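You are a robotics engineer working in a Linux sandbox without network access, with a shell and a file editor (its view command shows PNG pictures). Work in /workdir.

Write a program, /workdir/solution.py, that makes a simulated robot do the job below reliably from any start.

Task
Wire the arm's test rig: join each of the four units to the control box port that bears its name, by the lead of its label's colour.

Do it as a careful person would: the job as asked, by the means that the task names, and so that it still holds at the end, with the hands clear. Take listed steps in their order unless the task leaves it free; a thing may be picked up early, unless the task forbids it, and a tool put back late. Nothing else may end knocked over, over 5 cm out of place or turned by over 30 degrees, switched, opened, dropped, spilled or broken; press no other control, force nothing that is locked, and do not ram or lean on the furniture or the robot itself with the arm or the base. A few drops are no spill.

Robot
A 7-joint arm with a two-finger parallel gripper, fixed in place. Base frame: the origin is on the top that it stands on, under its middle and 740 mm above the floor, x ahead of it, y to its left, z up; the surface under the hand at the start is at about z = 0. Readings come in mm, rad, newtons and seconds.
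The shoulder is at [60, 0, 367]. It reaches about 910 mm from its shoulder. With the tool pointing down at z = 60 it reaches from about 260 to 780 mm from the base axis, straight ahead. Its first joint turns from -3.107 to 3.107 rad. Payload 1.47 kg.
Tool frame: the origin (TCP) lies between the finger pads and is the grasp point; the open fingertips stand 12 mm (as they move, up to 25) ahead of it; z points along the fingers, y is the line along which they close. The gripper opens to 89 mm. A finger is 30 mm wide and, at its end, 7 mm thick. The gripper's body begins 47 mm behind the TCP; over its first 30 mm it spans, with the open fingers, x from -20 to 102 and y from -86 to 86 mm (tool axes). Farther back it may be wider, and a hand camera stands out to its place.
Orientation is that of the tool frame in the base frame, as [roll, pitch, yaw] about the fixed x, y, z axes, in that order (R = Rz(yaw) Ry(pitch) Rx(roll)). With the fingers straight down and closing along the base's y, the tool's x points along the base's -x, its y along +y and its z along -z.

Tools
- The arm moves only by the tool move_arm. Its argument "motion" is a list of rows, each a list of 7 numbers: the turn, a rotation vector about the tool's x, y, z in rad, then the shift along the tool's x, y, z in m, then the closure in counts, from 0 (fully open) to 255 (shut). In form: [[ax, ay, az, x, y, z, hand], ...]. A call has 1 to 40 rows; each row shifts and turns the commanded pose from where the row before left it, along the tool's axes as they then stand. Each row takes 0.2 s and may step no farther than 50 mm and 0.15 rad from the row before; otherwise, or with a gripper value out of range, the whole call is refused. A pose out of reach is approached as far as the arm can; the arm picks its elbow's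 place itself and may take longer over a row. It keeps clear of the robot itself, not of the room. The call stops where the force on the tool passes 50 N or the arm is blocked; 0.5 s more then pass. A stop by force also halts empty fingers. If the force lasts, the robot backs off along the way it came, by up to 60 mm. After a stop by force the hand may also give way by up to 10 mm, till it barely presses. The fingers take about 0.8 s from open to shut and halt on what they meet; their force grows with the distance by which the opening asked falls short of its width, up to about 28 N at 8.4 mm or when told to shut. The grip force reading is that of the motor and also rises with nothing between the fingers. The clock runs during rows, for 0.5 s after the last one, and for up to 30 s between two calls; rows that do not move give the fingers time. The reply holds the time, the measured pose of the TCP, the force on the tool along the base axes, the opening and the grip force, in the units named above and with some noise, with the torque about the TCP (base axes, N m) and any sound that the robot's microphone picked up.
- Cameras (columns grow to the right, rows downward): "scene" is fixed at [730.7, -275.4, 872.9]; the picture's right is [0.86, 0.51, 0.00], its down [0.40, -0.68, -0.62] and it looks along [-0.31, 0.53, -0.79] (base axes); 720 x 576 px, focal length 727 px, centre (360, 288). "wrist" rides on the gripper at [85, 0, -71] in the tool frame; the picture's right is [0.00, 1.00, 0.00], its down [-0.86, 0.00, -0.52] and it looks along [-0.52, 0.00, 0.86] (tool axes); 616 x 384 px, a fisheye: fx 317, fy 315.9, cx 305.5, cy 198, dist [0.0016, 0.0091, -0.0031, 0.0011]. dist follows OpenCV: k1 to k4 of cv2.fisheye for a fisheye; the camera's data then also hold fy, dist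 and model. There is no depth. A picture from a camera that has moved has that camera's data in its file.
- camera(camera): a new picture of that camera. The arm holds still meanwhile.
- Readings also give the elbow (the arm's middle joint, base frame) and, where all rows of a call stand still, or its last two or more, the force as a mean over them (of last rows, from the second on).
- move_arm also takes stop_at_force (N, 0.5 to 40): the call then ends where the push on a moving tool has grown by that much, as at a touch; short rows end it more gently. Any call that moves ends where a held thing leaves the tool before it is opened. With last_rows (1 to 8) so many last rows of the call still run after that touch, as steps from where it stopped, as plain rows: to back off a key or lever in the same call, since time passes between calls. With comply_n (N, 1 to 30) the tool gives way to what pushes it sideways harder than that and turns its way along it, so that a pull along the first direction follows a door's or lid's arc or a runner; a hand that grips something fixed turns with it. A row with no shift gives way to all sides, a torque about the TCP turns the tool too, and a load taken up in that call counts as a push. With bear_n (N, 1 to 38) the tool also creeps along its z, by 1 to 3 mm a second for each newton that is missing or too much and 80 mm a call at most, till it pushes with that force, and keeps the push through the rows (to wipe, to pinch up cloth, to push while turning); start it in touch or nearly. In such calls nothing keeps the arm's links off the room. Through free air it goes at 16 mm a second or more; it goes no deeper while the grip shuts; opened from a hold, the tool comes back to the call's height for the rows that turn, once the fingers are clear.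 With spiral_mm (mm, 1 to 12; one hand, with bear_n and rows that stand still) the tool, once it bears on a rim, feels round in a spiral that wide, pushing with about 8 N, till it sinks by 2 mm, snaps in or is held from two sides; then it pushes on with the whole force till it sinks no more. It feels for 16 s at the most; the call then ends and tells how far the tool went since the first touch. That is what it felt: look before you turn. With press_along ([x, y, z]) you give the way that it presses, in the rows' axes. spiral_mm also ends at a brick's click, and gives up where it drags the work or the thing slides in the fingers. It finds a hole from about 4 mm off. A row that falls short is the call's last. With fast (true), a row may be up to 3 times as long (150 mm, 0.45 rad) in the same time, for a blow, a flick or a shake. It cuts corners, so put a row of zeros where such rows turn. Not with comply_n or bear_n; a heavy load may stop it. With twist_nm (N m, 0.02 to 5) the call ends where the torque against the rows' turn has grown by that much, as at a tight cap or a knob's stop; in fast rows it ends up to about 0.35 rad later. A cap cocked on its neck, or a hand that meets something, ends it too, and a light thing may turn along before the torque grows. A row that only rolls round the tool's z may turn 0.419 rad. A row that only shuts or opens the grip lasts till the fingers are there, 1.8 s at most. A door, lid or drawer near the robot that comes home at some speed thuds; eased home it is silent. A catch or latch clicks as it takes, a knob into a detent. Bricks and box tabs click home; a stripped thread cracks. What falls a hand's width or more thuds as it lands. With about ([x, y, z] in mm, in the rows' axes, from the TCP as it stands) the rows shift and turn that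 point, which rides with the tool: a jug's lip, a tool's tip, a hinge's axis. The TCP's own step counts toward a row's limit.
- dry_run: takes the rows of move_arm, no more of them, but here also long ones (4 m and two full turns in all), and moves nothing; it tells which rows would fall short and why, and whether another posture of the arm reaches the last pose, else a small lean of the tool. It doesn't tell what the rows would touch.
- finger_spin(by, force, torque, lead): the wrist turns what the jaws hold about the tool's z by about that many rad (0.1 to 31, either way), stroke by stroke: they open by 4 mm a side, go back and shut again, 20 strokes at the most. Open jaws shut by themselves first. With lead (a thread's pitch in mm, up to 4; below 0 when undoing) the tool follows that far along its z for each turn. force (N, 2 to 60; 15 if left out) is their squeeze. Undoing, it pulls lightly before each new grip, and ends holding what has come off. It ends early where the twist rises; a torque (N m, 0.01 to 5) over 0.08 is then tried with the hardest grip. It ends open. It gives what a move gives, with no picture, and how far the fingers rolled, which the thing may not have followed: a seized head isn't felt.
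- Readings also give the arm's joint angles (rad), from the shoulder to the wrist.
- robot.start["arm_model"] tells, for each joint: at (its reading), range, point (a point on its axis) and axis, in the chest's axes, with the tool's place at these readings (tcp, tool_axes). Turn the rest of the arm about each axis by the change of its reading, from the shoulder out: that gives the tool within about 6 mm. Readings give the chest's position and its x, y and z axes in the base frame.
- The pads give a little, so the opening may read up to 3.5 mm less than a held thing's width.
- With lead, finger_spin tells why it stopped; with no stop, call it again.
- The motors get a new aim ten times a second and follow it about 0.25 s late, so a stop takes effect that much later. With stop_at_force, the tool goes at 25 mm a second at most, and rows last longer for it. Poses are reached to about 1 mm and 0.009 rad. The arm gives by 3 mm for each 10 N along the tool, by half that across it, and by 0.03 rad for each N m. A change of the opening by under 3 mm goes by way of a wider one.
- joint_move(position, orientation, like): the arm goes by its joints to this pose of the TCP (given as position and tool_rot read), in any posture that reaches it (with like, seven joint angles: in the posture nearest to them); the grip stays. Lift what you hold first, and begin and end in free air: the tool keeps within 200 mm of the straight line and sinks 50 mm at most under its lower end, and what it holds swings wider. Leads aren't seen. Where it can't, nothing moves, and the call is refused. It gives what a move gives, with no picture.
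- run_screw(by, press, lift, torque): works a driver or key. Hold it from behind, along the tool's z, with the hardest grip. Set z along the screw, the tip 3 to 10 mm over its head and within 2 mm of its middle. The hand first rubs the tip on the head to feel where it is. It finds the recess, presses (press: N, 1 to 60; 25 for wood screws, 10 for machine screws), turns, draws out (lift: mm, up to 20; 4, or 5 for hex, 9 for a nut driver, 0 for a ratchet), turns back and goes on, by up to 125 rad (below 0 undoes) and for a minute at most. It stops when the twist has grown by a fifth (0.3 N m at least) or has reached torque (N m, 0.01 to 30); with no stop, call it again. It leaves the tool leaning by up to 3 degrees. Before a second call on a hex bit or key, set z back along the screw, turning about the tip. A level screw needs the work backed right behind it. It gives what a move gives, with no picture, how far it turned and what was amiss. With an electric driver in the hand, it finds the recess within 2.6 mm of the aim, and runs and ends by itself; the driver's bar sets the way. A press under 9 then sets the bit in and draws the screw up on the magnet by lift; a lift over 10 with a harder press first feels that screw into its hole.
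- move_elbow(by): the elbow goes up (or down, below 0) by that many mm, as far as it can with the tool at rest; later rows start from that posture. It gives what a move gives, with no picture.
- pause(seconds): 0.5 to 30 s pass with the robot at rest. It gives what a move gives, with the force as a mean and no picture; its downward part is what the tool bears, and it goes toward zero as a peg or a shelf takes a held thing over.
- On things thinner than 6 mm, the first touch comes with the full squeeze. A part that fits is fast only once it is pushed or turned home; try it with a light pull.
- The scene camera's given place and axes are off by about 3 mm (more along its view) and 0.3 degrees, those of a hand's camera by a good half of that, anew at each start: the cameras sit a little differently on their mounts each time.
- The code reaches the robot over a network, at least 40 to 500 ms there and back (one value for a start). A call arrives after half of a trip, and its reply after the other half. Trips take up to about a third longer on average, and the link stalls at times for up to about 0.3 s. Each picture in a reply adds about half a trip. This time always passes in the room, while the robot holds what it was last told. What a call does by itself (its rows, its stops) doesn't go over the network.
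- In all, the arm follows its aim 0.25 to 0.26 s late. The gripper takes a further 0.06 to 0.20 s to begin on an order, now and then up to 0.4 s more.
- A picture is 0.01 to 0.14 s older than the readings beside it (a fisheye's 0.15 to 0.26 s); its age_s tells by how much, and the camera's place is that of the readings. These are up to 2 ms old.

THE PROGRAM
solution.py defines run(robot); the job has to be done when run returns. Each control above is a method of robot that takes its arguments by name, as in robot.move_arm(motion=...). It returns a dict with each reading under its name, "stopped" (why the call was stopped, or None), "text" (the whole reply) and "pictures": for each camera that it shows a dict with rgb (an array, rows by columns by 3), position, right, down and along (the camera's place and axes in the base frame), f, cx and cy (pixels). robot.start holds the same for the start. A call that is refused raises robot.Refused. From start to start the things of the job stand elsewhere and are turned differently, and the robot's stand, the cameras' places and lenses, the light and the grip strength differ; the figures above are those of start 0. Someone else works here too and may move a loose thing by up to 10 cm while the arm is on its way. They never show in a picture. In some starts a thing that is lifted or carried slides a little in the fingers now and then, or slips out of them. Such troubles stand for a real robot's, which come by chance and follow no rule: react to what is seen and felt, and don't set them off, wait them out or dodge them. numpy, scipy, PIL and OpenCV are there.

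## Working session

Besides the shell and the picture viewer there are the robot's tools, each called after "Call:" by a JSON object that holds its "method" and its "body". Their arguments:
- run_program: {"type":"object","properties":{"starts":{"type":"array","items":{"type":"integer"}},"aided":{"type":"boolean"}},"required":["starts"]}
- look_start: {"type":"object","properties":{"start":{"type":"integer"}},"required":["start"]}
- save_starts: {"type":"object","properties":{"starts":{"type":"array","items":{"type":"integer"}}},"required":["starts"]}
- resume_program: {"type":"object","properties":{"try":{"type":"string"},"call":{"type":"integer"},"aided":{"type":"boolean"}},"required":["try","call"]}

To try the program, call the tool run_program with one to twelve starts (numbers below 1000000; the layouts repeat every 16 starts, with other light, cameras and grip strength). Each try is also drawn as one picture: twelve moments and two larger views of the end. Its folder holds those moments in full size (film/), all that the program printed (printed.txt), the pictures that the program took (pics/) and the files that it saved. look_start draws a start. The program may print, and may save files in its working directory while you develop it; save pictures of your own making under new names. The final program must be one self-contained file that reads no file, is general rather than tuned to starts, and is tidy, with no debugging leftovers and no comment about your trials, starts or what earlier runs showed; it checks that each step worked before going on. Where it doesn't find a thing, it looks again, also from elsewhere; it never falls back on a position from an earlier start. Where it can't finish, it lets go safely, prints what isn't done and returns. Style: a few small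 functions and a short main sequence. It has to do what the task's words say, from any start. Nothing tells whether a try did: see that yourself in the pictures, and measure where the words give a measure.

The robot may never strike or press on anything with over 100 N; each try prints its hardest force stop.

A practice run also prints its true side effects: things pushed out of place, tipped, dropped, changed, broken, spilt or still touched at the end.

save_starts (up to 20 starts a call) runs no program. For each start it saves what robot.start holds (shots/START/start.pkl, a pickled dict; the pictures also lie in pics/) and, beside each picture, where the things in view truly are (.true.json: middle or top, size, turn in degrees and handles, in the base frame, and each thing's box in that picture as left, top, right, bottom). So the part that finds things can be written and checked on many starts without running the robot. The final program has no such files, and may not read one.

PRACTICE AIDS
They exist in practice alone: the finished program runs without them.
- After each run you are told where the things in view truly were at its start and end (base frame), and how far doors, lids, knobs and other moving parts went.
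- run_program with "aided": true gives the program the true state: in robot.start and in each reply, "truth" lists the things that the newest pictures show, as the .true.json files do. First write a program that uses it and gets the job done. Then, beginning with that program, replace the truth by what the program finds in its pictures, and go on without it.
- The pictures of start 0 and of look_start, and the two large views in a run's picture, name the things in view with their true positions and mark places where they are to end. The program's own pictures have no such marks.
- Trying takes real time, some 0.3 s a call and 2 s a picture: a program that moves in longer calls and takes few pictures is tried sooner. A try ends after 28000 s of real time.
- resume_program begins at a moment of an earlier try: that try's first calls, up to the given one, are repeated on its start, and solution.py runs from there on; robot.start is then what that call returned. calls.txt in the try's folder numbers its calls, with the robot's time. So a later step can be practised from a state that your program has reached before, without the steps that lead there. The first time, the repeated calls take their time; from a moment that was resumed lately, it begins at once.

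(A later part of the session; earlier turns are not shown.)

```bash
cd /workdir; ls; ls runs | tail -20; wc -l src/*.py; cat ls.sh; for s in 0 1 3 4 5 6 11 12; do echo "== $s"; ./ls.sh 017_start$s 200; done
```

```text
base.py
build.py
dv.py
ed.py
lg.sh
lib0.py
ls.sh
mont.py
pics
runs
shots
sol.py
solution.py
src
src_014
start0
t1.py
t2.py
t3.py
t4.py
t5.py
t6.py
t7.py
t8.py
v
x1.py
x2.py
x3.py
014_start2
014_start7
014_start8
014_start9
015_start11
015_start9
016_start10
016_start11
016_start13
016_start14
016_start15
016_start9
017_start0
017_start1
017_start11
017_start12
017_start3
017_start4
017_start5
017_start6
   77 src/a_head.py
   59 src/b_pic.py
  124 src/c_rig.py
  141 src/cc_plugs.py
  125 src/d_arm.py
   51 src/dd_bench.py
   47 src/e_survey.py
  334 src/f_act.py
  958 total
#!/bin/bash
grep -v "      fit\|      look\|   stopped stopped in row [0-9]*: the force on the tool changed\|dry every\|   down\|crowding 0 \|   aim\|^holes\|^tints\|^unfolded\|   hold 0\|pushed 17 -\?[01]\.[0-9] snap\|seat [a-z]* -\?[012]\.[05] 0\.[6-9]\|held 0\.[6-9][0-9]* \[[^]]*\] -\?0\.[0-9]\|shut 1[56]\.[0-9] " runs/$1/printed.txt | cut -c1-${2:-190}
== 0
fit [0.14 0.61 1.97 1.08 0.76 0.97] rms 0.11 [449.7 333.5   0. ] 90.0 [[0.1, -254.9], [-0.0, -164.9], [-0.0, -65.9], [0.0, -21.9], [0.0, 22.1], [-0.1, 66.0], [-0.0, 165.0], [0.1, 254.9]] [133, 18, 18,
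step 68.8 red [302.57 273.94] 77 255 0 0.72
step 125.4 red [389.19 262.01] 49 22 0 0.73
step 174.6 green [565.32 209.34] 73 -255 0 0.7
step 230.0 green [486.58 237.62] 133 -22 0 0.69
step 277.5 blue [355.6  195.92] 98 66 0 0.74
   crowding 8 [1, 4, 8]
step 327.7 blue [262.58 169.51] 137 165 0 0.72
step 378.9 yellow [649.76 192.46] 91 -66 0 0.73
   crowding 61 [31, 42, 61]
   plans 28 911
   tow yellow 64 [649.07 127.95   4.5 ] 86 [659.01  78.95   4.5 ] 96
   shut 3.6 27.6 [-1.2, 0.2, -0.4]
step 424.8 yellow [647.46 145.47] 100 -66 1 0.78
step 483.8 yellow [731.57 201.39] 35 -165 0 0.74
All four leads are plugged in.
END 557.4
== 1
fit [ 2.75  2.01 -1.86 -1.21  0.11  1.05] rms 0.1 [450.9 335.3   0. ] 89.96 [[0.1, -254.9], [-0.0, -164.9], [0.0, -65.9], [-0.0, -22.0], [-0.0, 21.9], [-0.0, 65.9], [-0.0, 164.9], [0.1, 254.9]] [126, 
step 34.0 red [334.9  234.25] 102 255 0 0.75
step 82.7 red [416.49 254.83] 48 22 0 0.75
step 128.8 green [589.93 240.89] 87 -255 0 0.66
step 177.9 green [505.4  247.34] 129 -22 0 0.7
step 224.5 blue [308.38 186.86] 107 66 0 0.66
   crowding 78 [38, 55, 78]
   plans 22 766
   tow blue 64 [327.77 126.35   4.5 ] 109 [387.17  80.56   4.5 ] 131
   shut 3.3 28.3 [0.1, 0.4, -0.2]
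step 261.7 blue [347.03 137.96] 117 66 1 0.79
step 309.4 blue [209.38 128.15] 159 165 0 0.72
step 362.5 yellow [652.99 240.68] 76 -66 0 0.78
step 408.9 yellow [736.37 226.38] 41 -165 0 0.77
All four leads are plugged in.
END 472.1
== 3
fit [ 0.5   0.52  0.42 -1.36  2.17 -0.01] rms 0.17 [451.  333.7   0. ] 90.03 [[-0.2, -255.0], [-0.0, -164.9], [0.0, -65.8], [0.1, -21.8], [0.2, 22.2], [0.1, 66.2], [-0.0, 165.2], [-0.2, 255.0]] [124, 
step 40.0 red [355.43 266.05] 59 255 0 0.71
      held 0.69 [-0.82 -2.45] -1.2 [-11.48  -0.    19.85]
step 91.1 red [432.92 220.56] 42 22 0 0.73
step 136.8 green [581.97 220.24] 74 -255 0 0.67
step 189.0 green [501.46 242.81] 130 -22 0 0.66
step 232.1 blue [299.15 275.6 ] 112 66 0 0.68
step 280.5 blue [213.26 247.75] 120 165 0 0.64
   crowding 374 [374, 374, 374]
   plans 28 451
   tow blue 59 [266.93 152.     4.5 ] 127 [348.34  57.14   4.5 ] 127
   shut 3.4 28.1 [-0.3, -0.3, -0.5]
step 321.0 blue [295.14 158.14] 140 165 1 0.71
step 368.8 yellow [653.05 211.23] 59 -66 0 0.75
   crowding 31 [3, 13, 31]
   plans 28 1189
   tow yellow 64 [597.   133.36   4.5 ] 51 [652.34  50.07   4.5 ] 97
   shut 2.7 27.8 [0.2, 0.0, 0.0]
step 413.0 yellow [647.33 146.19] 97 -66 1 0.78
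step 468.8 yellow [725.01 173.22] 25 -165 0 0.75
All four leads are plugged in.
END 538.1
== 4
fit [ 1.42 -0.5  -4.65 -1.12 -0.74 -1.  ] rms 0.09 [449.8 335.3   0. ] 89.97 [[-0.0, -254.9], [-0.0, -165.0], [-0.0, -66.0], [0.0, -21.9], [0.1, 22.1], [0.0, 66.1], [-0.0, 165.0], [-0.1, 254.9]] [121,
step 35.8 red [326.51 207.95] 101 255 0 0.75
step 81.7 red [409.6  221.74] 43 22 0 0.76
   crowding 3 [0, 1, 3]
step 132.2 green [460.42 254.64] 84 -255 0 0.74
step 183.9 green [433.37 258.78] 151 -22 0 0.71
   crowding 49 [27, 38, 49]
   plans 28 798
   tow green 66 [475.49 236.88   4.5 ] 147 [523.07 178.9    4.5 ] 134
   shut 3.1 27.7 [-0.4, -0.2, -0.1]
step 221.7 green [487.61 212.65] 144 -22 1 0.72
step 268.6 blue [267.   230.17] 110 66 0 0.7
      held 0.69 [ 0.79 -2.36] -1.2 [-11.3   -0.    19.49]
step 320.6 blue [184.64 206.28] 138 165 0 0.75
step 367.1 yellow [698.06 277.95] 87 -66 0 0.75
   crowding 276 [168, 246, 276]
   plans 28 966
   tow yellow 62 [678.42 168.43   4.5 ] 83 [720.99  77.94   4.5 ] 101
   shut 3.2 28.2 [0.4, -0.4, 0.0]
step 404.1 yellow [710.14 190.39] 99 -66 1 0.76
step 455.8 yellow [769.16 229.57] 31 -165 0 0.75
All four leads are plugged in.
END 519.7
== 5
fit [-0.16 -0.71  0.68 -2.12 -0.54  0.79] rms 0.17 [450.8 334.7   0. ] 89.99 [[0.1, -255.1], [0.0, -165.0], [-0.1, -66.0], [-0.1, -22.0], [-0.0, 22.0], [-0.0, 66.0], [0.0, 165.0], [0.1, 255.1]] [123, 
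step 55.7 red [297.05 280.49] 93 255 0 0.7
step 105.5 red [384.24 282.2 ] 67 22 0 0.7
step 146.8 green [558.43 213.27] 89 -255 0 0.68
step 197.4 green [474.8  215.02] 143 -22 0 0.66
step 242.1 blue [257.96 214.36] 110 66 0 0.67
   crowding 24 [8, 14, 24]
   plans 28 765
   tow blue 63 [278.22 136.97   4.5 ] 114 [311.81  69.91   4.5 ] 112
   shut 3.1 28.1 [-0.6, -0.2, -0.4]
step 276.1 blue [287.05 151.9 ] 105 66 1 0.71
step 324.9 blue [178.02 193.53] 142 165 0 0.71
step 372.2 yellow [625.04 213.71] 73 -66 0 0.77
   pushed 17 12.3 None [-12.29  -0.5   -0.61] [-0.2, -2.5, 0.3] 15.7 406.7 roll 0.001 0.0
   pushed 17 11.9 None [-11.87  -1.27   0.88] [0.8, -2.0, -0.8] 15.7 413.0 roll 0.005 0.0
   pushed 17 2.2 None [-2.23 -0.83 -3.27] [1.3, 0.5, -2.1] 15.7 425.4 roll 0.003 0.0
   pushed 27 -2.0 snap [ 1.97 -0.83 -2.37] [0.7, -0.6, -0.3] 15.7 429.0 roll 0.002 0.0
step 438.9 yellow [708.79 192.54] 40 -165 0 0.77
All four leads are plugged in.
END 501.2
== 6
fit [ 1.45  1.07 -3.84 -1.25  2.17  0.93] rms 0.09 [ 233.8 -449.4    0. ] -0.03 [[0.0, -255.1], [-0.1, -165.0], [-0.1, -66.0], [0.0, -21.9], [0.1, 22.1], [-0.0, 66.1], [-0.1, 165.2], [0.0, 255.1]] [12
step 33.1 red [ 124.56 -326.53] 29 255 0 0.75
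step 84.9 red [ 206.   -406.38] -1 22 0 0.69
      held 0.74 [ 0.79 -2.36] -1.2 [-12.22   0.    20.05]
step 123.7 green [ 184.78 -543.28] -16 -255 0 0.71
step 170.3 green [ 207.25 -454.36] 1 -22 0 0.77
   shut 24.4 0.1 [-0.1, -2.5, 0.0]
   plans 7 156
   tow green 54 [ 160.56 -459.64    4.5 ] 8 [  66.28 -492.98    4.5 ] 18
   shut 0.0 20.6 [-0.3, 0.5, 0.0]
Setback: the green cable could not be drawn.
step 209.4 green [ 207.14 -458.32] 17 -22 1 0.72
step 253.5 blue [ 179.92 -273.99] -3 66 0 0.69
step 301.3 blue [ 190.28 -187.13] 21 165 0 0.72
   crowding 81 [0, 5, 81]
   plans 28 254
   tow blue 64 [ 131.99 -211.3     4.5 ] 22 [  45.72 -301.75    4.5 ] 43
   shut 3.6 24.7 [-0.1, -0.3, -0.2]
step 339.1 blue [  90.53 -255.72] 44 165 1 0.71
step 380.0 yellow [  63.89 -632.06] 5 -66 0 0.75
step 429.8 yellow [  82.44 -715.37] -59 -165 0 0.76
      seat red 3.5 0.75
All four leads are plugged in.
END 493.9
== 11
fit [ 1.48  1.5  -0.55 -1.58  1.71  0.34] rms 0.13 [450.8 235.8   0. ] 90.0 [[-0.1, -255.0], [-0.0, -165.0], [0.1, -65.9], [0.0, -21.8], [0.0, 22.2], [-0.0, 66.1], [0.0, 165.1], [-0.1, 255.0]] [126, 1
step 32.9 red [356.39  91.79] 106 255 0 0.77
step 83.5 red [434.68 120.91] 33 22 0 0.76
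step 128.1 green [577.73 187.78] 110 -255 0 0.66
step 176.6 green [498.15 150.5 ] 117 -22 0 0.68
step 217.0 blue [279.12  80.04] 95 66 0 0.63
   crowding 69 [31, 47, 69]
   plans 28 631
   tow blue 64 [286.44   0.03   4.5 ] 98 [374.87 -46.66   4.5 ] 134
   shut 3.4 27.9 [-0.1, -0.5, 0.1]
step 253.7 blue [325.6   21.56] 127 66 1 0.81
step 303.6 blue [220.7   27.79] 160 165 0 0.7
step 351.9 yellow [696.14 138.65] 30 -66 0 0.54
   plans 28 1286
   tow yellow 59 [650.04 -14.07   4.5 ] -172 [658.04 -88.64   4.5 ] 82
   shut 3.2 27.7 [0.8, 0.9, 0.1]
step 400.3 yellow [703.6  143.09] 32 -165 0 0.7
   crowding 9 [0, 1, 9]
      held 0.81 [0.   2.41] 1.2 [-10.46  -0.    23.61]
   pushed 17 3.0 snap [-3.05 -0.06  0.9 ] [-1.6, -1.4, 0.0] 15.8 442.4 roll 0.003 0.0
step 452.5 yellow [ 776.19 -116.56] -47 -66 1 0.57
   hold 4
      held 0.84 [0.   2.58] 2.5 [-11.15   0.    19.61]
All four leads are plugged in.
END 531.9
== 12
fit [ 0.34 -0.48 -3.49 -2.28 -0.86  0.69] rms 0.16 [450.1 336.4   0. ] 90.0 [[0.0, -255.1], [-0.0, -165.0], [-0.0, -65.9], [0.0, -21.9], [0.1, 22.1], [-0.0, 66.2], [-0.0, 165.1], [0.0, 255.1]] [122, 1
step 38.5 red [297.69 262.7 ] 98 255 0 0.7
step 87.5 red [384.49 269.44] 88 22 0 0.72
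step 129.0 green [535.38 223.78] 94 -255 0 0.67
step 177.8 green [454.78 218.65] 147 -22 0 0.7
step 222.1 blue [366.71 214.25] 94 66 0 0.74
   crowding 6 [0, 3, 6]
step 268.3 blue [254.45 157.04] 145 165 0 0.72
   pushed 17 11.1 None [-11.07  -0.1   -0.37] [-2.3, 0.0, 2.2] 16.2 301.4 roll -0.002 0.0
step 321.9 yellow [622.37 211.15] 101 -66 0 0.75
   crowding 5 [2, 4, 5]
step 373.8 yellow [705.34 235.24] 49 -165 0 0.77
All four leads are plugged in.
END 444.6
```

View /workdir/runs/017_start6/film.png

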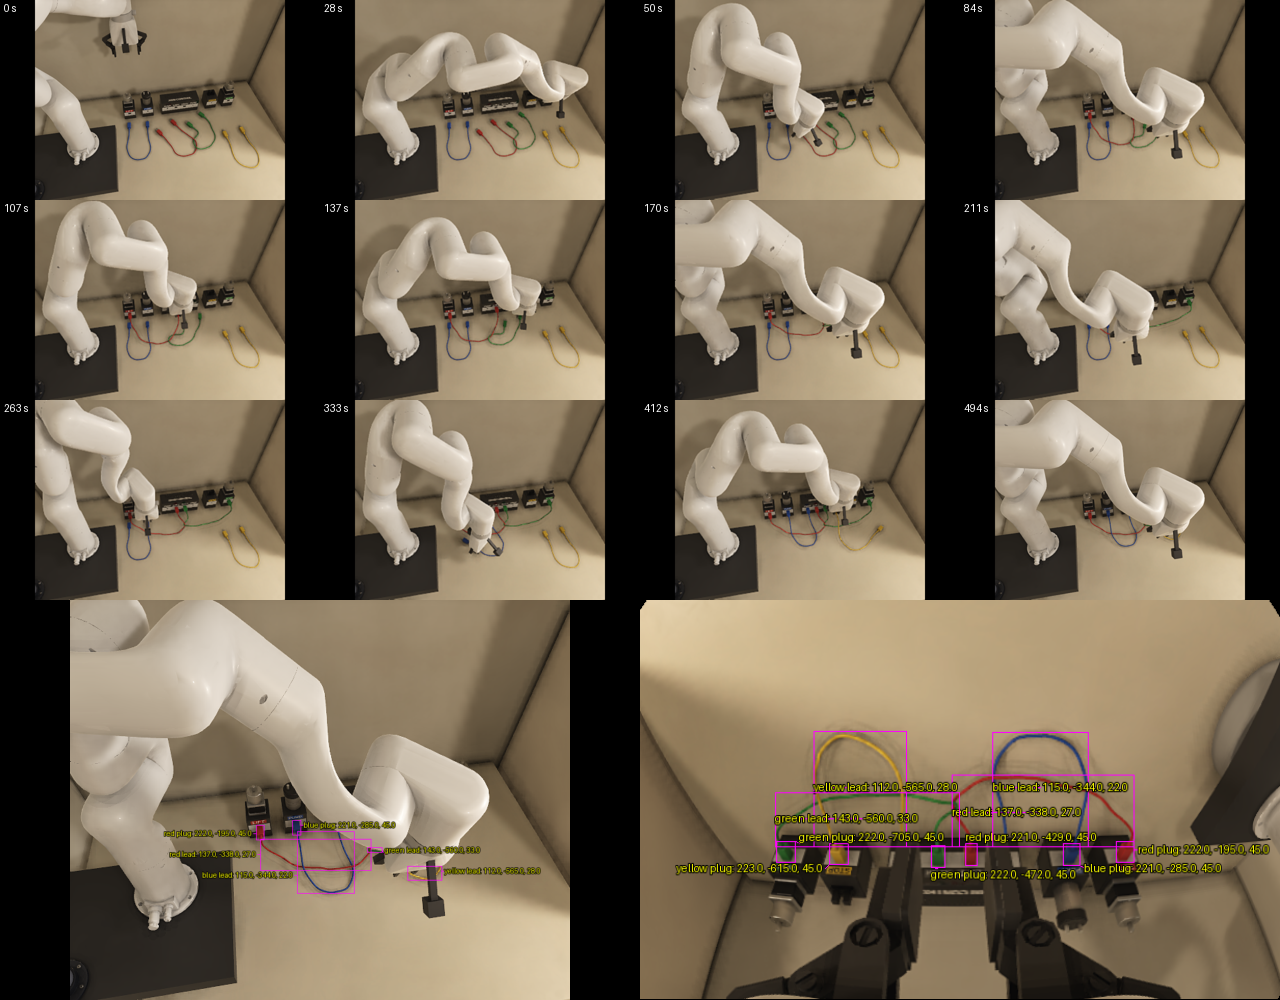

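```bash
cd /workdir; cat build.py; cat src/a_head.py src/b_pic.py src/c_rig.py src/cc_plugs.py
```

```text
import sys,glob
parts=[open(f).read() for f in sorted(glob.glob('src/*.py'))]
s=''.join(parts)
if sys.argv[1]=='final':
    s=''.join(l for l in s.splitlines(True) if '# DEV' not in l).rstrip()+'\n'
else:
    s+='\nimport pickle\nnp.set_printoptions(suppress=True,linewidth=200,precision=2,legacy="1.25")\ndef log(*a): print(*a,flush=True)\n'
    open('sol.py','w').write(s)
    if sys.argv[1]!='dev': s+=open(sys.argv[1]).read()
open('solution.py','w').write(s)
"""Wire the test rig: plug each coloured lead into its unit and into the port of the same name.

The hand's camera measures the sockets and reads their labels. Then each plug is looked at closely,
gripped by its sides and pushed home till it snaps; one that lies under another lead or out of
reach is first drawn into the open by its cable. Lengths are in mm and angles in rad.
"""
from dataclasses import dataclass

import cv2
import numpy as np
from scipy import ndimage
from scipy.optimize import least_squares, linear_sum_assignment
from scipy.spatial.transform import Rotation

UP = np.array([0.0, 0.0, 1.0])

# Each colour's offset from the table's colour, in r, g, b shares.
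COLOURS = {"red": (0.27, -0.135, -0.135), "blue": (-0.18, -0.085, 0.265),
           "yellow": (0.125, 0.06, -0.185), "green": (-0.115, 0.17, -0.055)}

# The rig: heights of sockets and labels on its front.
SOCKET_Z, LABEL_Z = 45.0, 64.0

# A plug's body (length, width, height), the boot behind it and the longest metal tip.
BODY = np.array([28.0, 16.0, 15.0])
BOOT, TIP = 10.0, 14.0
CABLE_SPAN = 350.0      # how far apart two places on a lead's ends may be taken
SEATED = 3.6            # the gap that shows between a plug that is home and the front, at most

VIEWPOINTS = ((0, 0), (120, 0), (-120, 0), (0, 70))     # over the table: to the left, farther back
FINGER_ROW = 238        # the open fingers show below this row of the hand's picture
OPENING = 25.0          # of the fingers round a plug or a cable
SURE = 0.45             # the fit of an outline that is taken for a plug


class Failed(Exception):
    """A step that could not be done."""


@dataclass
class Pose:
    position: np.ndarray
    axes: np.ndarray

    def shifted(self, by):
        return Pose(self.position + by, self.axes)

    def at_least(self, z):
        return self.shifted(UP * max(0.0, z - self.position[2]))

    def apply(self, points):
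        return self.position + np.asarray(points, float) @ self.axes.T

    def then(self, local):
        return Pose(self.apply(local.position), self.axes @ local.axes)

    def inverse(self):
        return Pose(-self.position @ self.axes, self.axes.T)


def flat_pose(position, heading):
    """A level pose; its axes: ahead, left, up."""
    return Pose(np.array(position, float), Rotation.from_euler("z", heading).as_matrix())


def heading_of(vector):
    return float(np.arctan2(vector[1], vector[0]))


def wrap(angle):
    return (angle + np.pi) % (2 * np.pi) - np.pi


def grid(*axes):
    return np.stack(np.meshgrid(*axes, indexing="ij"), -1)


# ---------------------------------------------------------------- pictures

class Picture:
    """A picture with its camera's geometry and the strength of each lead colour per pixel."""

    def __init__(self, data):
        self.rgb = np.asarray(data["rgb"], np.float32)
        self.grey = self.rgb.mean(2)
        self.given = Pose(np.array(data["position"], float),
                          np.column_stack([data["right"], data["down"], data["along"]]))
        self.pose = self.given
        self.focal = np.array([data["f"], data.get("fy", data["f"])])
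        self.centre = np.array([data["cx"], data["cy"]])
        self.dist = data["dist"] if data.get("model") == "fisheye" else None
        self.colour = self._colours()

    def _colours(self):
        table = np.median(self.rgb[self.grey >= np.median(self.grey)], axis=0)
        light = cv2.GaussianBlur(self.rgb, (0, 0), 0.6) / table.astype(np.float32) + 0.03
        shares = light / light.sum(2, keepdims=True)
        around = ndimage.median_filter(shares[4::8, 4::8], (19, 19, 1))
        offset = shares - cv2.resize(around, shares.shape[1::-1])
        hues = np.array(list(COLOURS.values()), np.float32)
        size = np.linalg.norm(hues, axis=1)
        along = offset @ (hues.T / size)
        pure = along > 0.85 * np.linalg.norm(offset, axis=2, keepdims=True)
        strength = np.minimum(along / size, 1) * pure
        return {name: np.ascontiguousarray(strength[..., i]) for i, name in enumerate(COLOURS)}

    def others(self, colour):
        return np.max([layer for name, layer in self.colour.items() if name != colour], axis=0)

    def _bend(self, angle):
        return 1 + sum(k * angle ** (2 * i + 2) for i, k in enumerate(self.dist))

    def project(self, points, pose=None):
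        local = (pose or self.pose).inverse().apply(points)
        side, depth = local[..., :2], local[..., 2:]
        if self.dist is None:
            return self.centre + self.focal * side / np.maximum(depth, 1e-3)
        radius = np.linalg.norm(side, axis=-1, keepdims=True) + 1e-9
        angle = np.minimum(np.arctan2(radius, depth), 1.5)
        return self.centre + self.focal * side / radius * angle * self._bend(angle)

    def at_height(self, pixel, z):
        """Where a pixel's ray meets the level z."""
        side = (np.asarray(pixel, float) - self.centre) / self.focal
        if self.dist is not None:
            radius = np.linalg.norm(side) + 1e-9
            side = side / radius * np.tan(radius / self._bend(radius))
        ray = self.pose.axes @ np.append(side, 1.0)
        return self.pose.position + ray * (z - self.pose.position[2]) / min(ray[2], -1e-3)

    def sample(self, layer, points, outside=0.0):
        """A layer's values where the given points of the room appear."""
        pixels = np.clip(self.project(points), -99, 9999)
        return ndimage.map_coordinates(layer, [pixels[..., 1], pixels[..., 0]], order=1, cval=outside)


# ---------------------------------------------------------------- finding the rig

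@dataclass(eq=False)
class Socket:
    pose: Pose              # at the hole's mouth; axes: inward, left, up
    flat: bool              # takes a flat plug, which has to be level
    colour: str = None      # of the lead that belongs in it
    filled: bool = False
    tries: int = 0          # how often a plug was to be brought to it


def row_through(points, seen_from):
    """The pose of the upright front through the points: on the table under their middle, facing in."""
    flat = np.array(points)[:, :2]
    middle = (flat.min(0) + flat.max(0)) / 2
    normal = np.linalg.svd(flat - flat.mean(0))[2][1]
    middle += normal * ((flat.mean(0) - middle) @ normal)
    return flat_pose([*middle, 0], heading_of(normal * np.sign((middle - seen_from[:2]) @ normal)))


def label_score(pic, name, place, heading):
    """How much a place looks like a unit's front: coloured label, light plate, dark foot."""
    def patch(layer, lefts, heights):
        front = flat_pose([*place[:2], 0], heading)
        return pic.sample(layer, front.apply(grid([0], lefts, heights)), np.nan)

    plate = patch(pic.grey, [-21, -16, -11, 11, 16, 21], [33, 39, 45, 51])
    foot = patch(pic.grey, [-22, -11, 0, 11, 22], [8, 14, 21])
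    label = patch(pic.colour[name], np.linspace(-17, 17, 9), [60, 62, 64, 66, 68])
    light, dark = np.percentile(plate, 15), np.percentile(foot, 80)
    return np.nan_to_num((light - dark) / (light + dark + 1) * min(1.0, label.mean() / 0.35))


def find_row(pic):
    """The rig's front, from three or four of the units' labels; or None."""
    labels = []
    for name, strength in pic.colour.items():
        mask = cv2.morphologyEx(np.uint8(strength > 0.3), cv2.MORPH_CLOSE, np.ones((5, 5), np.uint8))
        _, _, stats, centres = cv2.connectedComponentsWithStats(mask)
        places = [pic.at_height(c, LABEL_Z) for c, s in zip(centres[1:], stats[1:]) if 25 < s[4] < 3000]
        tries = [(label_score(pic, name, p, heading_of(p - pic.pose.position) + turn), tuple(p))
                 for p in places if np.linalg.norm(p) < 1200 for turn in np.arange(-1.2, 1.3, 0.15)]
        score, place = max(tries, default=(0, None))
        if score > 0.3:
            labels.append(place)
    if len(labels) < 3:
        return None
    row = row_through(labels, pic.pose.position)
    return row if np.abs(row.inverse().apply(labels)[:, 0]).max() < 20 else None


def find_holes(pic, row):
    """Dark holes in the light plates: their places along the row, their pixels and areas."""
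    local = grid([0], np.arange(-400, 400, 1 / 3), np.arange(27, 63, 1 / 3))[0]
    front = pic.sample(pic.grey, row.apply(local))
    depth = 1 - front / (ndimage.grey_closing(front, (54, 1)) + 1)
    blobs, count = ndimage.label(depth > 0.35)
    holes = []
    for blob in range(1, count + 1):
        points = local[blobs == blob]
        centre, area = points.mean(0), len(points) / 9
        sight = row.inverse().apply(pic.pose.position) - centre
        if not (8 < area < 190 and abs(centre[2] - SOCKET_Z) < 10 and abs(sight[1]) < 1.25 * abs(sight[0])):
            continue
        rim = [(0, y, z) for y in (-11, -5, 0, 5, 11) for z in (-13, -8, 0, 8) if z or abs(y) > 5]
        light = pic.sample(pic.grey, row.apply(centre + rim)).min()
        if light > 1.4 * pic.sample(pic.grey, row.apply([centre, centre - 30 * UP]), np.inf).max():
            holes.append((centre[1], pic.project(row.apply(centre)), area))
    return holes


def place_sockets(pics, row):
    """Fit the sockets' places and the camera's mounting error to the holes in several pictures."""
    seen = sorted(((*hole, pic) for pic in pics for hole in find_holes(pic, row)), key=lambda h: h[0])
    groups = np.split(np.arange(len(seen)), np.flatnonzero(np.diff([h[0] for h in seen]) > 15) + 1)
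    groups = [[seen[i] for i in group] for group in groups if len(group) > 1]
    log("holes", [[round(h[0], 1) for h in g] for g in groups], len(seen))  # DEV
    if len(groups) != 2 * len(COLOURS):
        raise Failed(f"{len(groups)} sockets were found")

    def unpack(x):
        places = np.column_stack([x[6:].reshape(-1, 2), np.full(len(groups), SOCKET_Z)])
        return Pose(x[:3], Rotation.from_rotvec(x[3:6] / 500).as_matrix()), places

    def misfit(x):
        error, places = unpack(x)
        pixels = [pic.project(place, pic.given.then(error)) - pixel
                  for place, group in zip(places, groups) for _, pixel, _, pic in group]
        return np.concatenate([np.ravel(pixels) / 0.25, x[:6] / 1.7])

    guess = [row.apply([0, group[0][0], 0])[:2] for group in groups]
    fit = least_squares(misfit, np.append(np.zeros(6), guess), loss="soft_l1")
    error, places = unpack(fit.x)
    row = row_through(places, pics[0].pose.position)
    log("fit", fit.x[:6].round(2), "rms", (np.sqrt(np.mean(fit.fun[:-6] ** 2)) * .25).round(2), row.position.round(1), np.degrees(heading_of(row.axes[:, 0])).round(2), row.inverse().apply(places)[:, :2].round(1).tolist(), [round(np.median([h[2] for h in g])) for g in groups])  # DEV
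    sockets = [Socket(Pose(place, row.axes), np.median([h[2] for h in group]) > 80)
               for place, group in zip(places, groups)]
    return row, sockets, error


def read_label(pics, socket):
    """The lettering above a socket, normalised, and the strength of each colour behind it."""
    points = socket.pose.apply(grid([0], np.arange(-18.5, 18.6, 0.5), np.arange(14, 24.1, 0.5))[0])
    pic = max(pics, key=lambda p: np.ptp(p.project(points)[..., 0]) * (p.project(points)[..., 1].max() < FINGER_ROW))
    text = pic.sample(pic.grey, points).astype(float)
    text = ndimage.gaussian_filter(text, 1) - ndimage.gaussian_filter(text, 8)
    tints = [np.percentile(pic.sample(layer, points), 70) for layer in pic.colour.values()]
    return text / np.linalg.norm(text), tints


def assign_colours(pics, sockets):
    """Give each unit's socket its label's colour, and each port that of the unit of the same name."""
    texts, tints = zip(*(read_label(pics, socket) for socket in sockets))
    units, colours = linear_sum_assignment(tints, maximize=True)
    ports = [i for i in range(len(sockets)) if i not in units]
    likeness = np.array([[max(abs(np.sum(texts[u] * np.roll(texts[p], k, 0))) for k in range(-3, 4))
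                          * (sockets[u].flat == sockets[p].flat) for p in ports] for u in units])
    log("tints", np.round(tints, 2).max(1), units, colours, "likeness", likeness.round(2).tolist())  # DEV
    for u, p in zip(*linear_sum_assignment(likeness, maximize=True)):
        if likeness[u, p] < 0.5 or tints[units[u]][colours[u]] < 0.25:
            raise Failed("the labels could not be read")
        sockets[units[u]].colour = sockets[ports[p]].colour = list(COLOURS)[colours[u]]


# ---------------------------------------------------------------- finding plugs and cables

@dataclass(eq=False)
class Plug:
    colour: str
    pose: Pose              # at the body's middle; axes: toward the tip, left, up
    score: float = 0.0      # how well its outline fitted

    @property
    def heading(self):
        return heading_of(self.pose.axes[:, 0])

    def turned(self):
        return Plug(self.colour, flat_pose(self.pose.position, self.heading + np.pi))


def cone(*rings):
    """Points on rings, given as (place along a plug, radius)."""
    turn = np.linspace(0, 2 * np.pi, 12, endpoint=False)
    return np.array([(x, r * np.cos(t), r * np.sin(t)) for x, r in rings for t in turn])


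PLUG_PARTS = (grid(*np.outer(BODY / 2, [-1, 1])).reshape(-1, 3),
              cone((-BODY[0] / 2, 3.7), (-BODY[0] / 2 - BOOT, 2.8)),
              cone((-BODY[0] / 2 - BOOT, 2.0), (-BODY[0] / 2 - BOOT - 6, 2.0)))


def match_outline(pic, colour, poses, reach=0.0):
    """How well a plug's outline in each pose fits the colour (up to 1), and at what shift in pixels."""
    place = np.mean([pose.position for pose in poses], axis=0)
    centre = pic.project(place)
    zoom = 3 * np.linalg.norm(place - pic.pose.position) / pic.focal[0]
    half, spare = 110, int(3 * reach)

    def patch(layer):
        warp = np.column_stack([zoom * np.eye(2), half + spare - zoom * centre])
        return cv2.warpAffine(layer, warp, (2 * (half + spare) + 1,) * 2)

    own = patch(pic.colour[colour])
    level = max(0.25, 0.5 * np.percentile(own, 99))
    evidence = np.clip((own - level) / (0.4 * level), -1, 1).astype(np.float32)
    hidden = (patch(cv2.dilate(pic.others(colour), np.ones((3, 3)))) > 0.3) & (evidence < 0)
    evidence[hidden] = 0
    results = []
    for pose in poses:
        shape = np.zeros((2 * half + 1,) * 2, np.uint8)
        for part in PLUG_PARTS:
            corners = (pic.project(pose.apply(part)) - centre) * zoom + half
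            cv2.fillConvexPoly(shape, cv2.convexHull(np.int32(np.round(corners * 16))), 1, shift=4)
        template = np.float32(shape) * 2 - cv2.dilate(shape, cv2.getStructuringElement(cv2.MORPH_ELLIPSE, (19, 19)))
        scores = cv2.matchTemplate(evidence, template, cv2.TM_CCORR)
        scores += cv2.matchTemplate(np.float32(hidden), np.abs(template), cv2.TM_CCORR) / 2
        _, score, _, spot = cv2.minMaxLoc(scores)
        results.append((score / np.abs(template).sum(), (np.array(spot) - spare) / zoom))
    return results


def fit_plug(pic, colour, place):
    """The plug of a colour that best fits what lies near a place on the table."""
    def improve(plug, span, count, reach):
        place, headings = plug.pose.position, plug.heading + np.linspace(-span, span, count + 1)
        results = match_outline(pic, colour, [flat_pose(place, h) for h in headings], reach)
        best = np.argmax([score for score, _ in results])
        place = pic.at_height(pic.project(place) + results[best][1], BODY[2] / 2)
        return Plug(colour, flat_pose(place, headings[best]), results[best][0])

    rough = improve(Plug(colour, flat_pose(place, 0)), np.pi, 36, 14)
    both = [improve(improve(plug, 0.2, 16, 8), 0.04, 8, 2) for plug in (rough, rough.turned())]
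    plug = max(both, key=lambda plug: plug.score + 0.04 * len(trace_cable(pic, plug, 4)))
    log("      fit", colour, plug.pose.position[:2], round(np.degrees(plug.heading), 1), [(round(p.score, 2), len(trace_cable(pic, p, 4))) for p in both])  # DEV
    return plug


def table_map(row):
    """Points 2 mm apart on the table before the rig, at a plug's height."""
    return row.apply(grid(np.arange(-460, 0, 2), np.arange(-460, 460, 2), [BODY[2] / 2])[:, :, 0])


def find_plugs(pic, row, colour, count=1, near=None, least=SURE):
    """So many loose plugs of a colour, as far as a picture shows them; with near, within 30 mm of it."""
    points = table_map(row)
    solid = ndimage.gaussian_filter(pic.sample(pic.colour[colour], points), 2.5)
    peaks = (solid == ndimage.maximum_filter(solid, 11)) & (solid > 0.25)
    if near is not None:
        peaks &= np.linalg.norm(points - near, axis=-1) < 30
    plugs = []
    for place in points[peaks][np.argsort(-solid[peaks])][:6]:
        plug = len(plugs) < count and fit_plug(pic, colour, place)
        if plug and plug.score > least and row.inverse().apply(plug.pose.position)[0] < -7 \
                and all(np.linalg.norm(plug.pose.position - p.pose.position) > 14 for p in plugs):
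            plugs.append(plug)
    return plugs


def trace_cable(pic, plug, most=28):
    """Level poses every 8 mm along a plug's cable, each facing the plug."""
    place, heading = plug.pose.apply([-BODY[0] / 2 - BOOT, 0, -3]), plug.heading
    turns = np.linspace(-0.6, 0.6, 25)
    others, poses = pic.others(plug.colour), []
    while len(poses) < most:
        probes = [flat_pose(place, heading + t).apply(np.outer(np.arange(4, 45, 2), [-1, 0, 0])) for t in turns]
        own = pic.sample(pic.colour[plug.colour], probes)
        seen = own[:, :9].mean(1)
        if seen.max() < 0.12 and pic.sample(others, probes)[:, :9].max() > 0.3:
            seen = own[:, 9:].mean(1)       # it passes under another lead
        if seen.max() < 0.12:
            break
        heading += turns[np.argmax(seen - 0.1 * np.abs(turns))]
        place = flat_pose(place, heading).apply([-8, 0, 0])
        poses.append(flat_pose(place, heading))
    return poses


def is_covered(pics, colour, pose, width):
    """Whether another lead is where fingers that come down round a pose would shut it in."""
    local = grid(np.arange(-21, 16, 2), np.arange(-width, width + 1, 2), np.arange(8, 45, 3)).reshape(-1, 3)
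    points = pose.apply(local) - UP * pose.position[2]
    taken = np.min([pic.sample(pic.others(colour), points) for pic in pics], axis=0) > 0.35
    if len(pics) > 1 and width < 12: log("   crowding", taken.sum(), [int(taken[np.abs(local[:, 1]) <= w].sum()) for w in (4, 6, 8)])  # DEV
    return taken.sum() > 10


def seen_hold(pic, colour, hold):
    """The hold on a gripped plug, allowing for a slide down the pads; None if the plug is far off."""
    pose = pic.tool.then(hold.inverse())
    (score, shift), = match_outline(pic, colour, [pose], 16)
    rise = shift[1] / (pic.project(pose.position + UP) - pic.project(pose.position))[1]
    log("      held", round(score, 2), shift, round(rise, 1), hold.position)  # DEV
    rise *= abs(shift[1]) > 5       # less is within the error of the grasp
    return hold.shifted(-rise * UP) if score > 0.5 and abs(rise) < 6 else None


def seating_gap(pic, socket):
    """How far the plug in a socket stands out from being home; None if there is none."""
    gaps = np.arange(-3, TIP, 0.5)
    poses = [socket.pose.then(flat_pose([-BODY[0] / 2 - gap, 0, 0], 0)) for gap in gaps]
    scores = [score for score, _ in match_outline(pic, socket.colour, poses)]
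    log("      seat", socket.colour, gaps[np.argmax(scores)], round(max(scores), 2))  # DEV
    return gaps[np.argmax(scores)] if max(scores) > 0.5 else None
```

```bash
cd /workdir; cat src/d_arm.py src/dd_bench.py src/e_survey.py
```

```text
# ---------------------------------------------------------------- the arm

SHOULDER = np.array([60.0, 0.0])
RING = (203.0, 717.0)                           # the wrist's least and greatest distance from it
MOUNT = Pose(np.array([85.0, 0.0, -71.0]),      # the hand's camera in the tool's frame
             np.array([[0.0, -0.8557, -0.5174], [1.0, 0.0, 0.0], [0.0, -0.5174, 0.8557]]))


def hand_axes(heading, lean):
    """Fingers down and leaning ahead, the camera behind them."""
    return Rotation.from_euler("yz", [np.pi - lean, heading]).as_matrix()


def wrist_of(pose):
    """The wrist's place as seen from above the shoulder."""
    return pose.apply([0, 0, -247])[:2] - SHOULDER


def strain(pose):
    """How far the wrist is outside the ring in which the arm moves freely."""
    radius = np.linalg.norm(wrist_of(pose))
    return abs(radius - np.clip(radius, *RING))


def eased(pose):
    """A pose to look from, shifted in or out till it is well within reach."""
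    radius = np.linalg.norm(wrist_of(pose))
    return pose.shifted(np.append(wrist_of(pose), 0) * (np.clip(radius, RING[0] + 20, RING[1]) / radius - 1))


def twist(pose):
    """How far the hand is turned left from facing outward, which is about where the last joint ends."""
    return (heading_of(-pose.axes[:, 0]) - heading_of(wrist_of(pose)) + 1) % (2 * np.pi) - 1


def between(start, path, step):
    """Poses along straight lines through the path, at most a step apart, turning the way the wrist can."""
    poses = [start]
    for goal in path:
        last = poses[-1]
        shift = goal.position - last.position
        yaw = twist(goal) - twist(last) + wrap(heading_of(wrist_of(goal)) - heading_of(wrist_of(last)))
        tilt = Rotation.from_matrix(last.axes.T @ flat_pose(UP, -yaw).axes @ goal.axes).as_rotvec()
        count = int(max(np.linalg.norm(shift), 340 * (abs(yaw) + np.linalg.norm(tilt))) / step) + 1
        poses += [Pose(last.position + shift * k,
                       flat_pose(UP, yaw * k).axes @ last.axes @ Rotation.from_rotvec(tilt * k).as_matrix())
                  for k in np.arange(1, count + 1) / count]
    return poses


class Arm:
    """The robot's controls in terms of poses in the base frame."""

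    def __init__(self, robot):
        self.robot = robot
        self.closure = 0
        self.offset = np.zeros(3)       # from the tool's readings to the places that its camera gives
        self._read(robot.start)
        self.mount_error = Pose(np.zeros(3), np.eye(3))

    def _read(self, reply):
        self.reply = reply
        self.pose = Pose(self.offset + reply["position"], Rotation.from_euler("xyz", reply["tool_rot"]).as_matrix())
        self.width = reply["grip_width"]
        return reply

    def _rows(self, path, step):
        poses = between(self.pose, path, step)
        steps = [a.inverse().then(b) for a, b in zip(poses, poses[1:])]
        return [[*Rotation.from_matrix(s.axes).as_rotvec().tolist(), *(s.position / 1000).tolist(), self.closure]
                for s in steps]

    def move(self, *path, step=40.0, rest=0, **options):
        """Go through the poses and stand still for some rows; tells whether the tool got there."""
        rows = self._rows(path, step) + [[0.0] * 6 + [self.closure]] * rest
        for first in range(0, len(rows), 40):
            if self._read(self.robot.move_arm(motion=rows[first:first + 40], **options))["stopped"]:
                log("   stopped", self.reply["stopped"][:110], self.pose.position, self.reply["force"])  # DEV
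                return False
        if path and np.linalg.norm(path[-1].position - self.pose.position) >= 10: log("   SHORT", self.pose.position, path[-1].position, self.reply["joint angles"])  # DEV
        return not path or np.linalg.norm(path[-1].position - self.pose.position) < 10

    def settle(self, goal, within=0.6):
        """Nudge the tool on to a pose that friction has left it a little short of."""
        for _ in range(5):
            miss = goal.position - self.pose.position
            if np.linalg.norm(miss) < within:
                break
            self.move(goal.shifted(-0.3 * miss), rest=1)

    def reaches(self, *path):
        rows = next(rows for step in (60, 90, 130, 200) if len(rows := self._rows(path, step)) <= 40)
        reply = self.robot.dry_run(motion=rows)
        log("   dry", reply["text"][:230])  # DEV
        return "would fall short" not in reply

    def unfold(self, goal):
        """Go to a pose in the plain elbow-up posture."""
        azimuth = heading_of(wrist_of(goal))
        roll = wrap(azimuth - heading_of(goal.axes[:, 0]))
        self._read(self.robot.joint_move(
            position=goal.position.tolist(), orientation=Rotation.from_matrix(goal.axes).as_euler("xyz").tolist(),
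            like=[azimuth, 0.0, 0.0, 2.3, 0.0, 0.8, roll]))

    def grip(self, width):
        self.closure = int(np.clip(round(253.5 - 2.83 * width), 0, 255)) if width else 255
        self.move(rest=1)

    def look(self):
        """A picture from the hand's camera, placed by its calibration."""
        reply = self.robot.pause(seconds=0.5)
        pic = Picture(self.robot.camera(camera="wrist")["pictures"]["wrist"])
        pic.tool = pic.given.then(MOUNT.inverse())
        self.offset = pic.tool.position - reply["position"]
        self._read(reply)
        log("      look", self.offset, reply["time"], reply["joint angles"], reply["elbow"])  # DEV
        pic.pose = pic.given.then(self.mount_error)
        return pic

    def viewing(self, target, heading, lean, distance):
        """The tool's pose that has a target in the middle of the camera's picture."""
        axes = hand_axes(heading, lean)
        return eased(Pose(target - axes @ MOUNT.apply([0, 0, distance]), axes))


# ---------------------------------------------------------------- room for the hand

def box_points(low, high):
    return grid(*(np.linspace(a, b, int((b - a) / 14) + 2) for a, b in zip(low, high))).reshape(-1, 3)


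# The nearly shut hand in the tool's frame: fingers, knuckles, body, block, camera, wrist.
HAND = np.vstack([box_points(*box) for box in (
    ((-15, -26, -25), (15, 26, 23)), ((-8, -56, -55), (8, 56, -37)), ((-25, -50, -90), (25, 50, -47)),
    ((-33, -50, -150), (33, 50, -90)), ((-57, -20, -125), (-30, 20, -84)), ((78, -13, -100), (110, 13, -67)),
    ((-42, -42, -290), (42, 42, -150)))])
STAND = (np.array([-140.0, -130.0, 70.0]), np.array([140.0, 215.0, 103.0]))


class Bench:
    """The rig with its sockets, and what the hand has to keep clear of."""

    def __init__(self, row, sockets):
        self.row, self.sockets = row, sockets
        self.inward, self.heading = row.axes[:, 0], heading_of(row.axes[:, 0])
        lefts = [self.left_of(socket) for socket in sockets]
        end = max(lefts)
        tall = [((9, left - 25, 0), (62, left + 25, 160)) for left in lefts[:2] + lefts[-2:]]
        bounds = [((140, -2e3, 0), (2e3, 2e3, 2e3)), ((-2e3, end + 175, 0), (2e3, 2e3, 2e3)),
                  ((-2e3, -2e3, 0), (2e3, -end - 175, 2e3))]
        self.blocks = np.array([((0, -end - 31, 0), (85, end + 31, 89))] + tall + bounds)

    def left_of(self, thing):
        return self.row.inverse().apply(thing.pose.position)[1]

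    def clearance(self, pose):
        points = pose.apply(HAND)
        local = self.row.inverse().apply(points)
        boxes = [(points, *STAND)] + [(local, low, high) for low, high in self.blocks]
        return min(np.linalg.norm(p - np.clip(p, low, high), axis=1).min() for p, low, high in boxes)

    def is_clear(self, start, *path, margin=4.0):
        margin = min(margin, self.clearance(start) - 1)
        return all(self.clearance(pose) > margin for pose in between(start, path, 15.0)[1:])

    def route(self, start, goal, height, margin=4.0):
        """A clear way from start to goal: up, across and down, if need be higher or round by the front."""
        for rise, back in ((0, 0), (0, 40), (25, 40), (50, 40), (50, 90), (120, 40)):
            out = [pose.at_least(height + rise) for pose in (start, goal)]
            wide = [pose.shifted(-back * self.inward) for pose in out] if back else []
            path = [out[0], *wide, out[1], goal]
            if self.is_clear(start, *path, margin=margin):
                return path
        return None


def overview(row, left=0.0, back=0.0):
    """The tool's pose for a view of the table before the rig."""
    return Pose(row.apply([-280 - back, left, 255]), hand_axes(heading_of(row.axes[:, 0]), 0.26))


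def search_row(arm):
    """Find the rig's front in the scene camera's picture, else by looking round with the hand."""
    row = find_row(Picture(arm.robot.start["pictures"]["scene"]))
    bearing = heading_of(arm.pose.position)
    for turn in (0.0, 0.6, -0.6, 1.2, -1.2):
        for facing in (1.3, -1.3):
            if row is None:
                place = flat_pose([0, 0, 0], bearing + turn).apply([430, 0, 330])
                try:
                    arm.unfold(Pose(place, hand_axes(bearing + turn + facing, 0.2)))
                except arm.robot.Refused:
                    continue
                row = find_row(arm.look()) or find_row(Picture(arm.robot.camera(camera="scene")["pictures"]["scene"]))
    if row is None:
        raise Failed("the rig was not found")
    return row


def survey(arm):
    """Measure the rig's front and its sockets, and calibrate the hand's camera on them."""
    row = search_row(arm)
    arm.unfold(overview(row))
    log("unfolded", arm.reply["joint angles"], arm.reply["time"], arm.reply["stopped"])  # DEV
    pics = []
    for distance in (200, 230, 185):
        arm.move(arm.viewing(row.apply([0, 0, LABEL_Z]), heading_of(row.axes[:, 0]), 0.38, distance + 170), rest=2)
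        row = find_row(arm.look()) or row
        for left, turn, lean in ((200, 0, 0.44), (180, 0.45, 0.35), (0, 0, 0.5), (-180, -0.45, 0.35), (-200, 0, 0.44)):
            target = row.apply([0, left, SOCKET_Z + 8])
            arm.move(arm.viewing(target, heading_of(row.axes[:, 0]) + turn, lean, distance), rest=3)
            pics.append(arm.look())
        try:
            row, sockets, arm.mount_error = place_sockets(pics, row)
            for pic in pics:
                pic.pose = pic.given.then(arm.mount_error)
            assign_colours(pics, sockets)
            return row, sockets
        except Failed as failure:
            reason = failure
    raise reason
```

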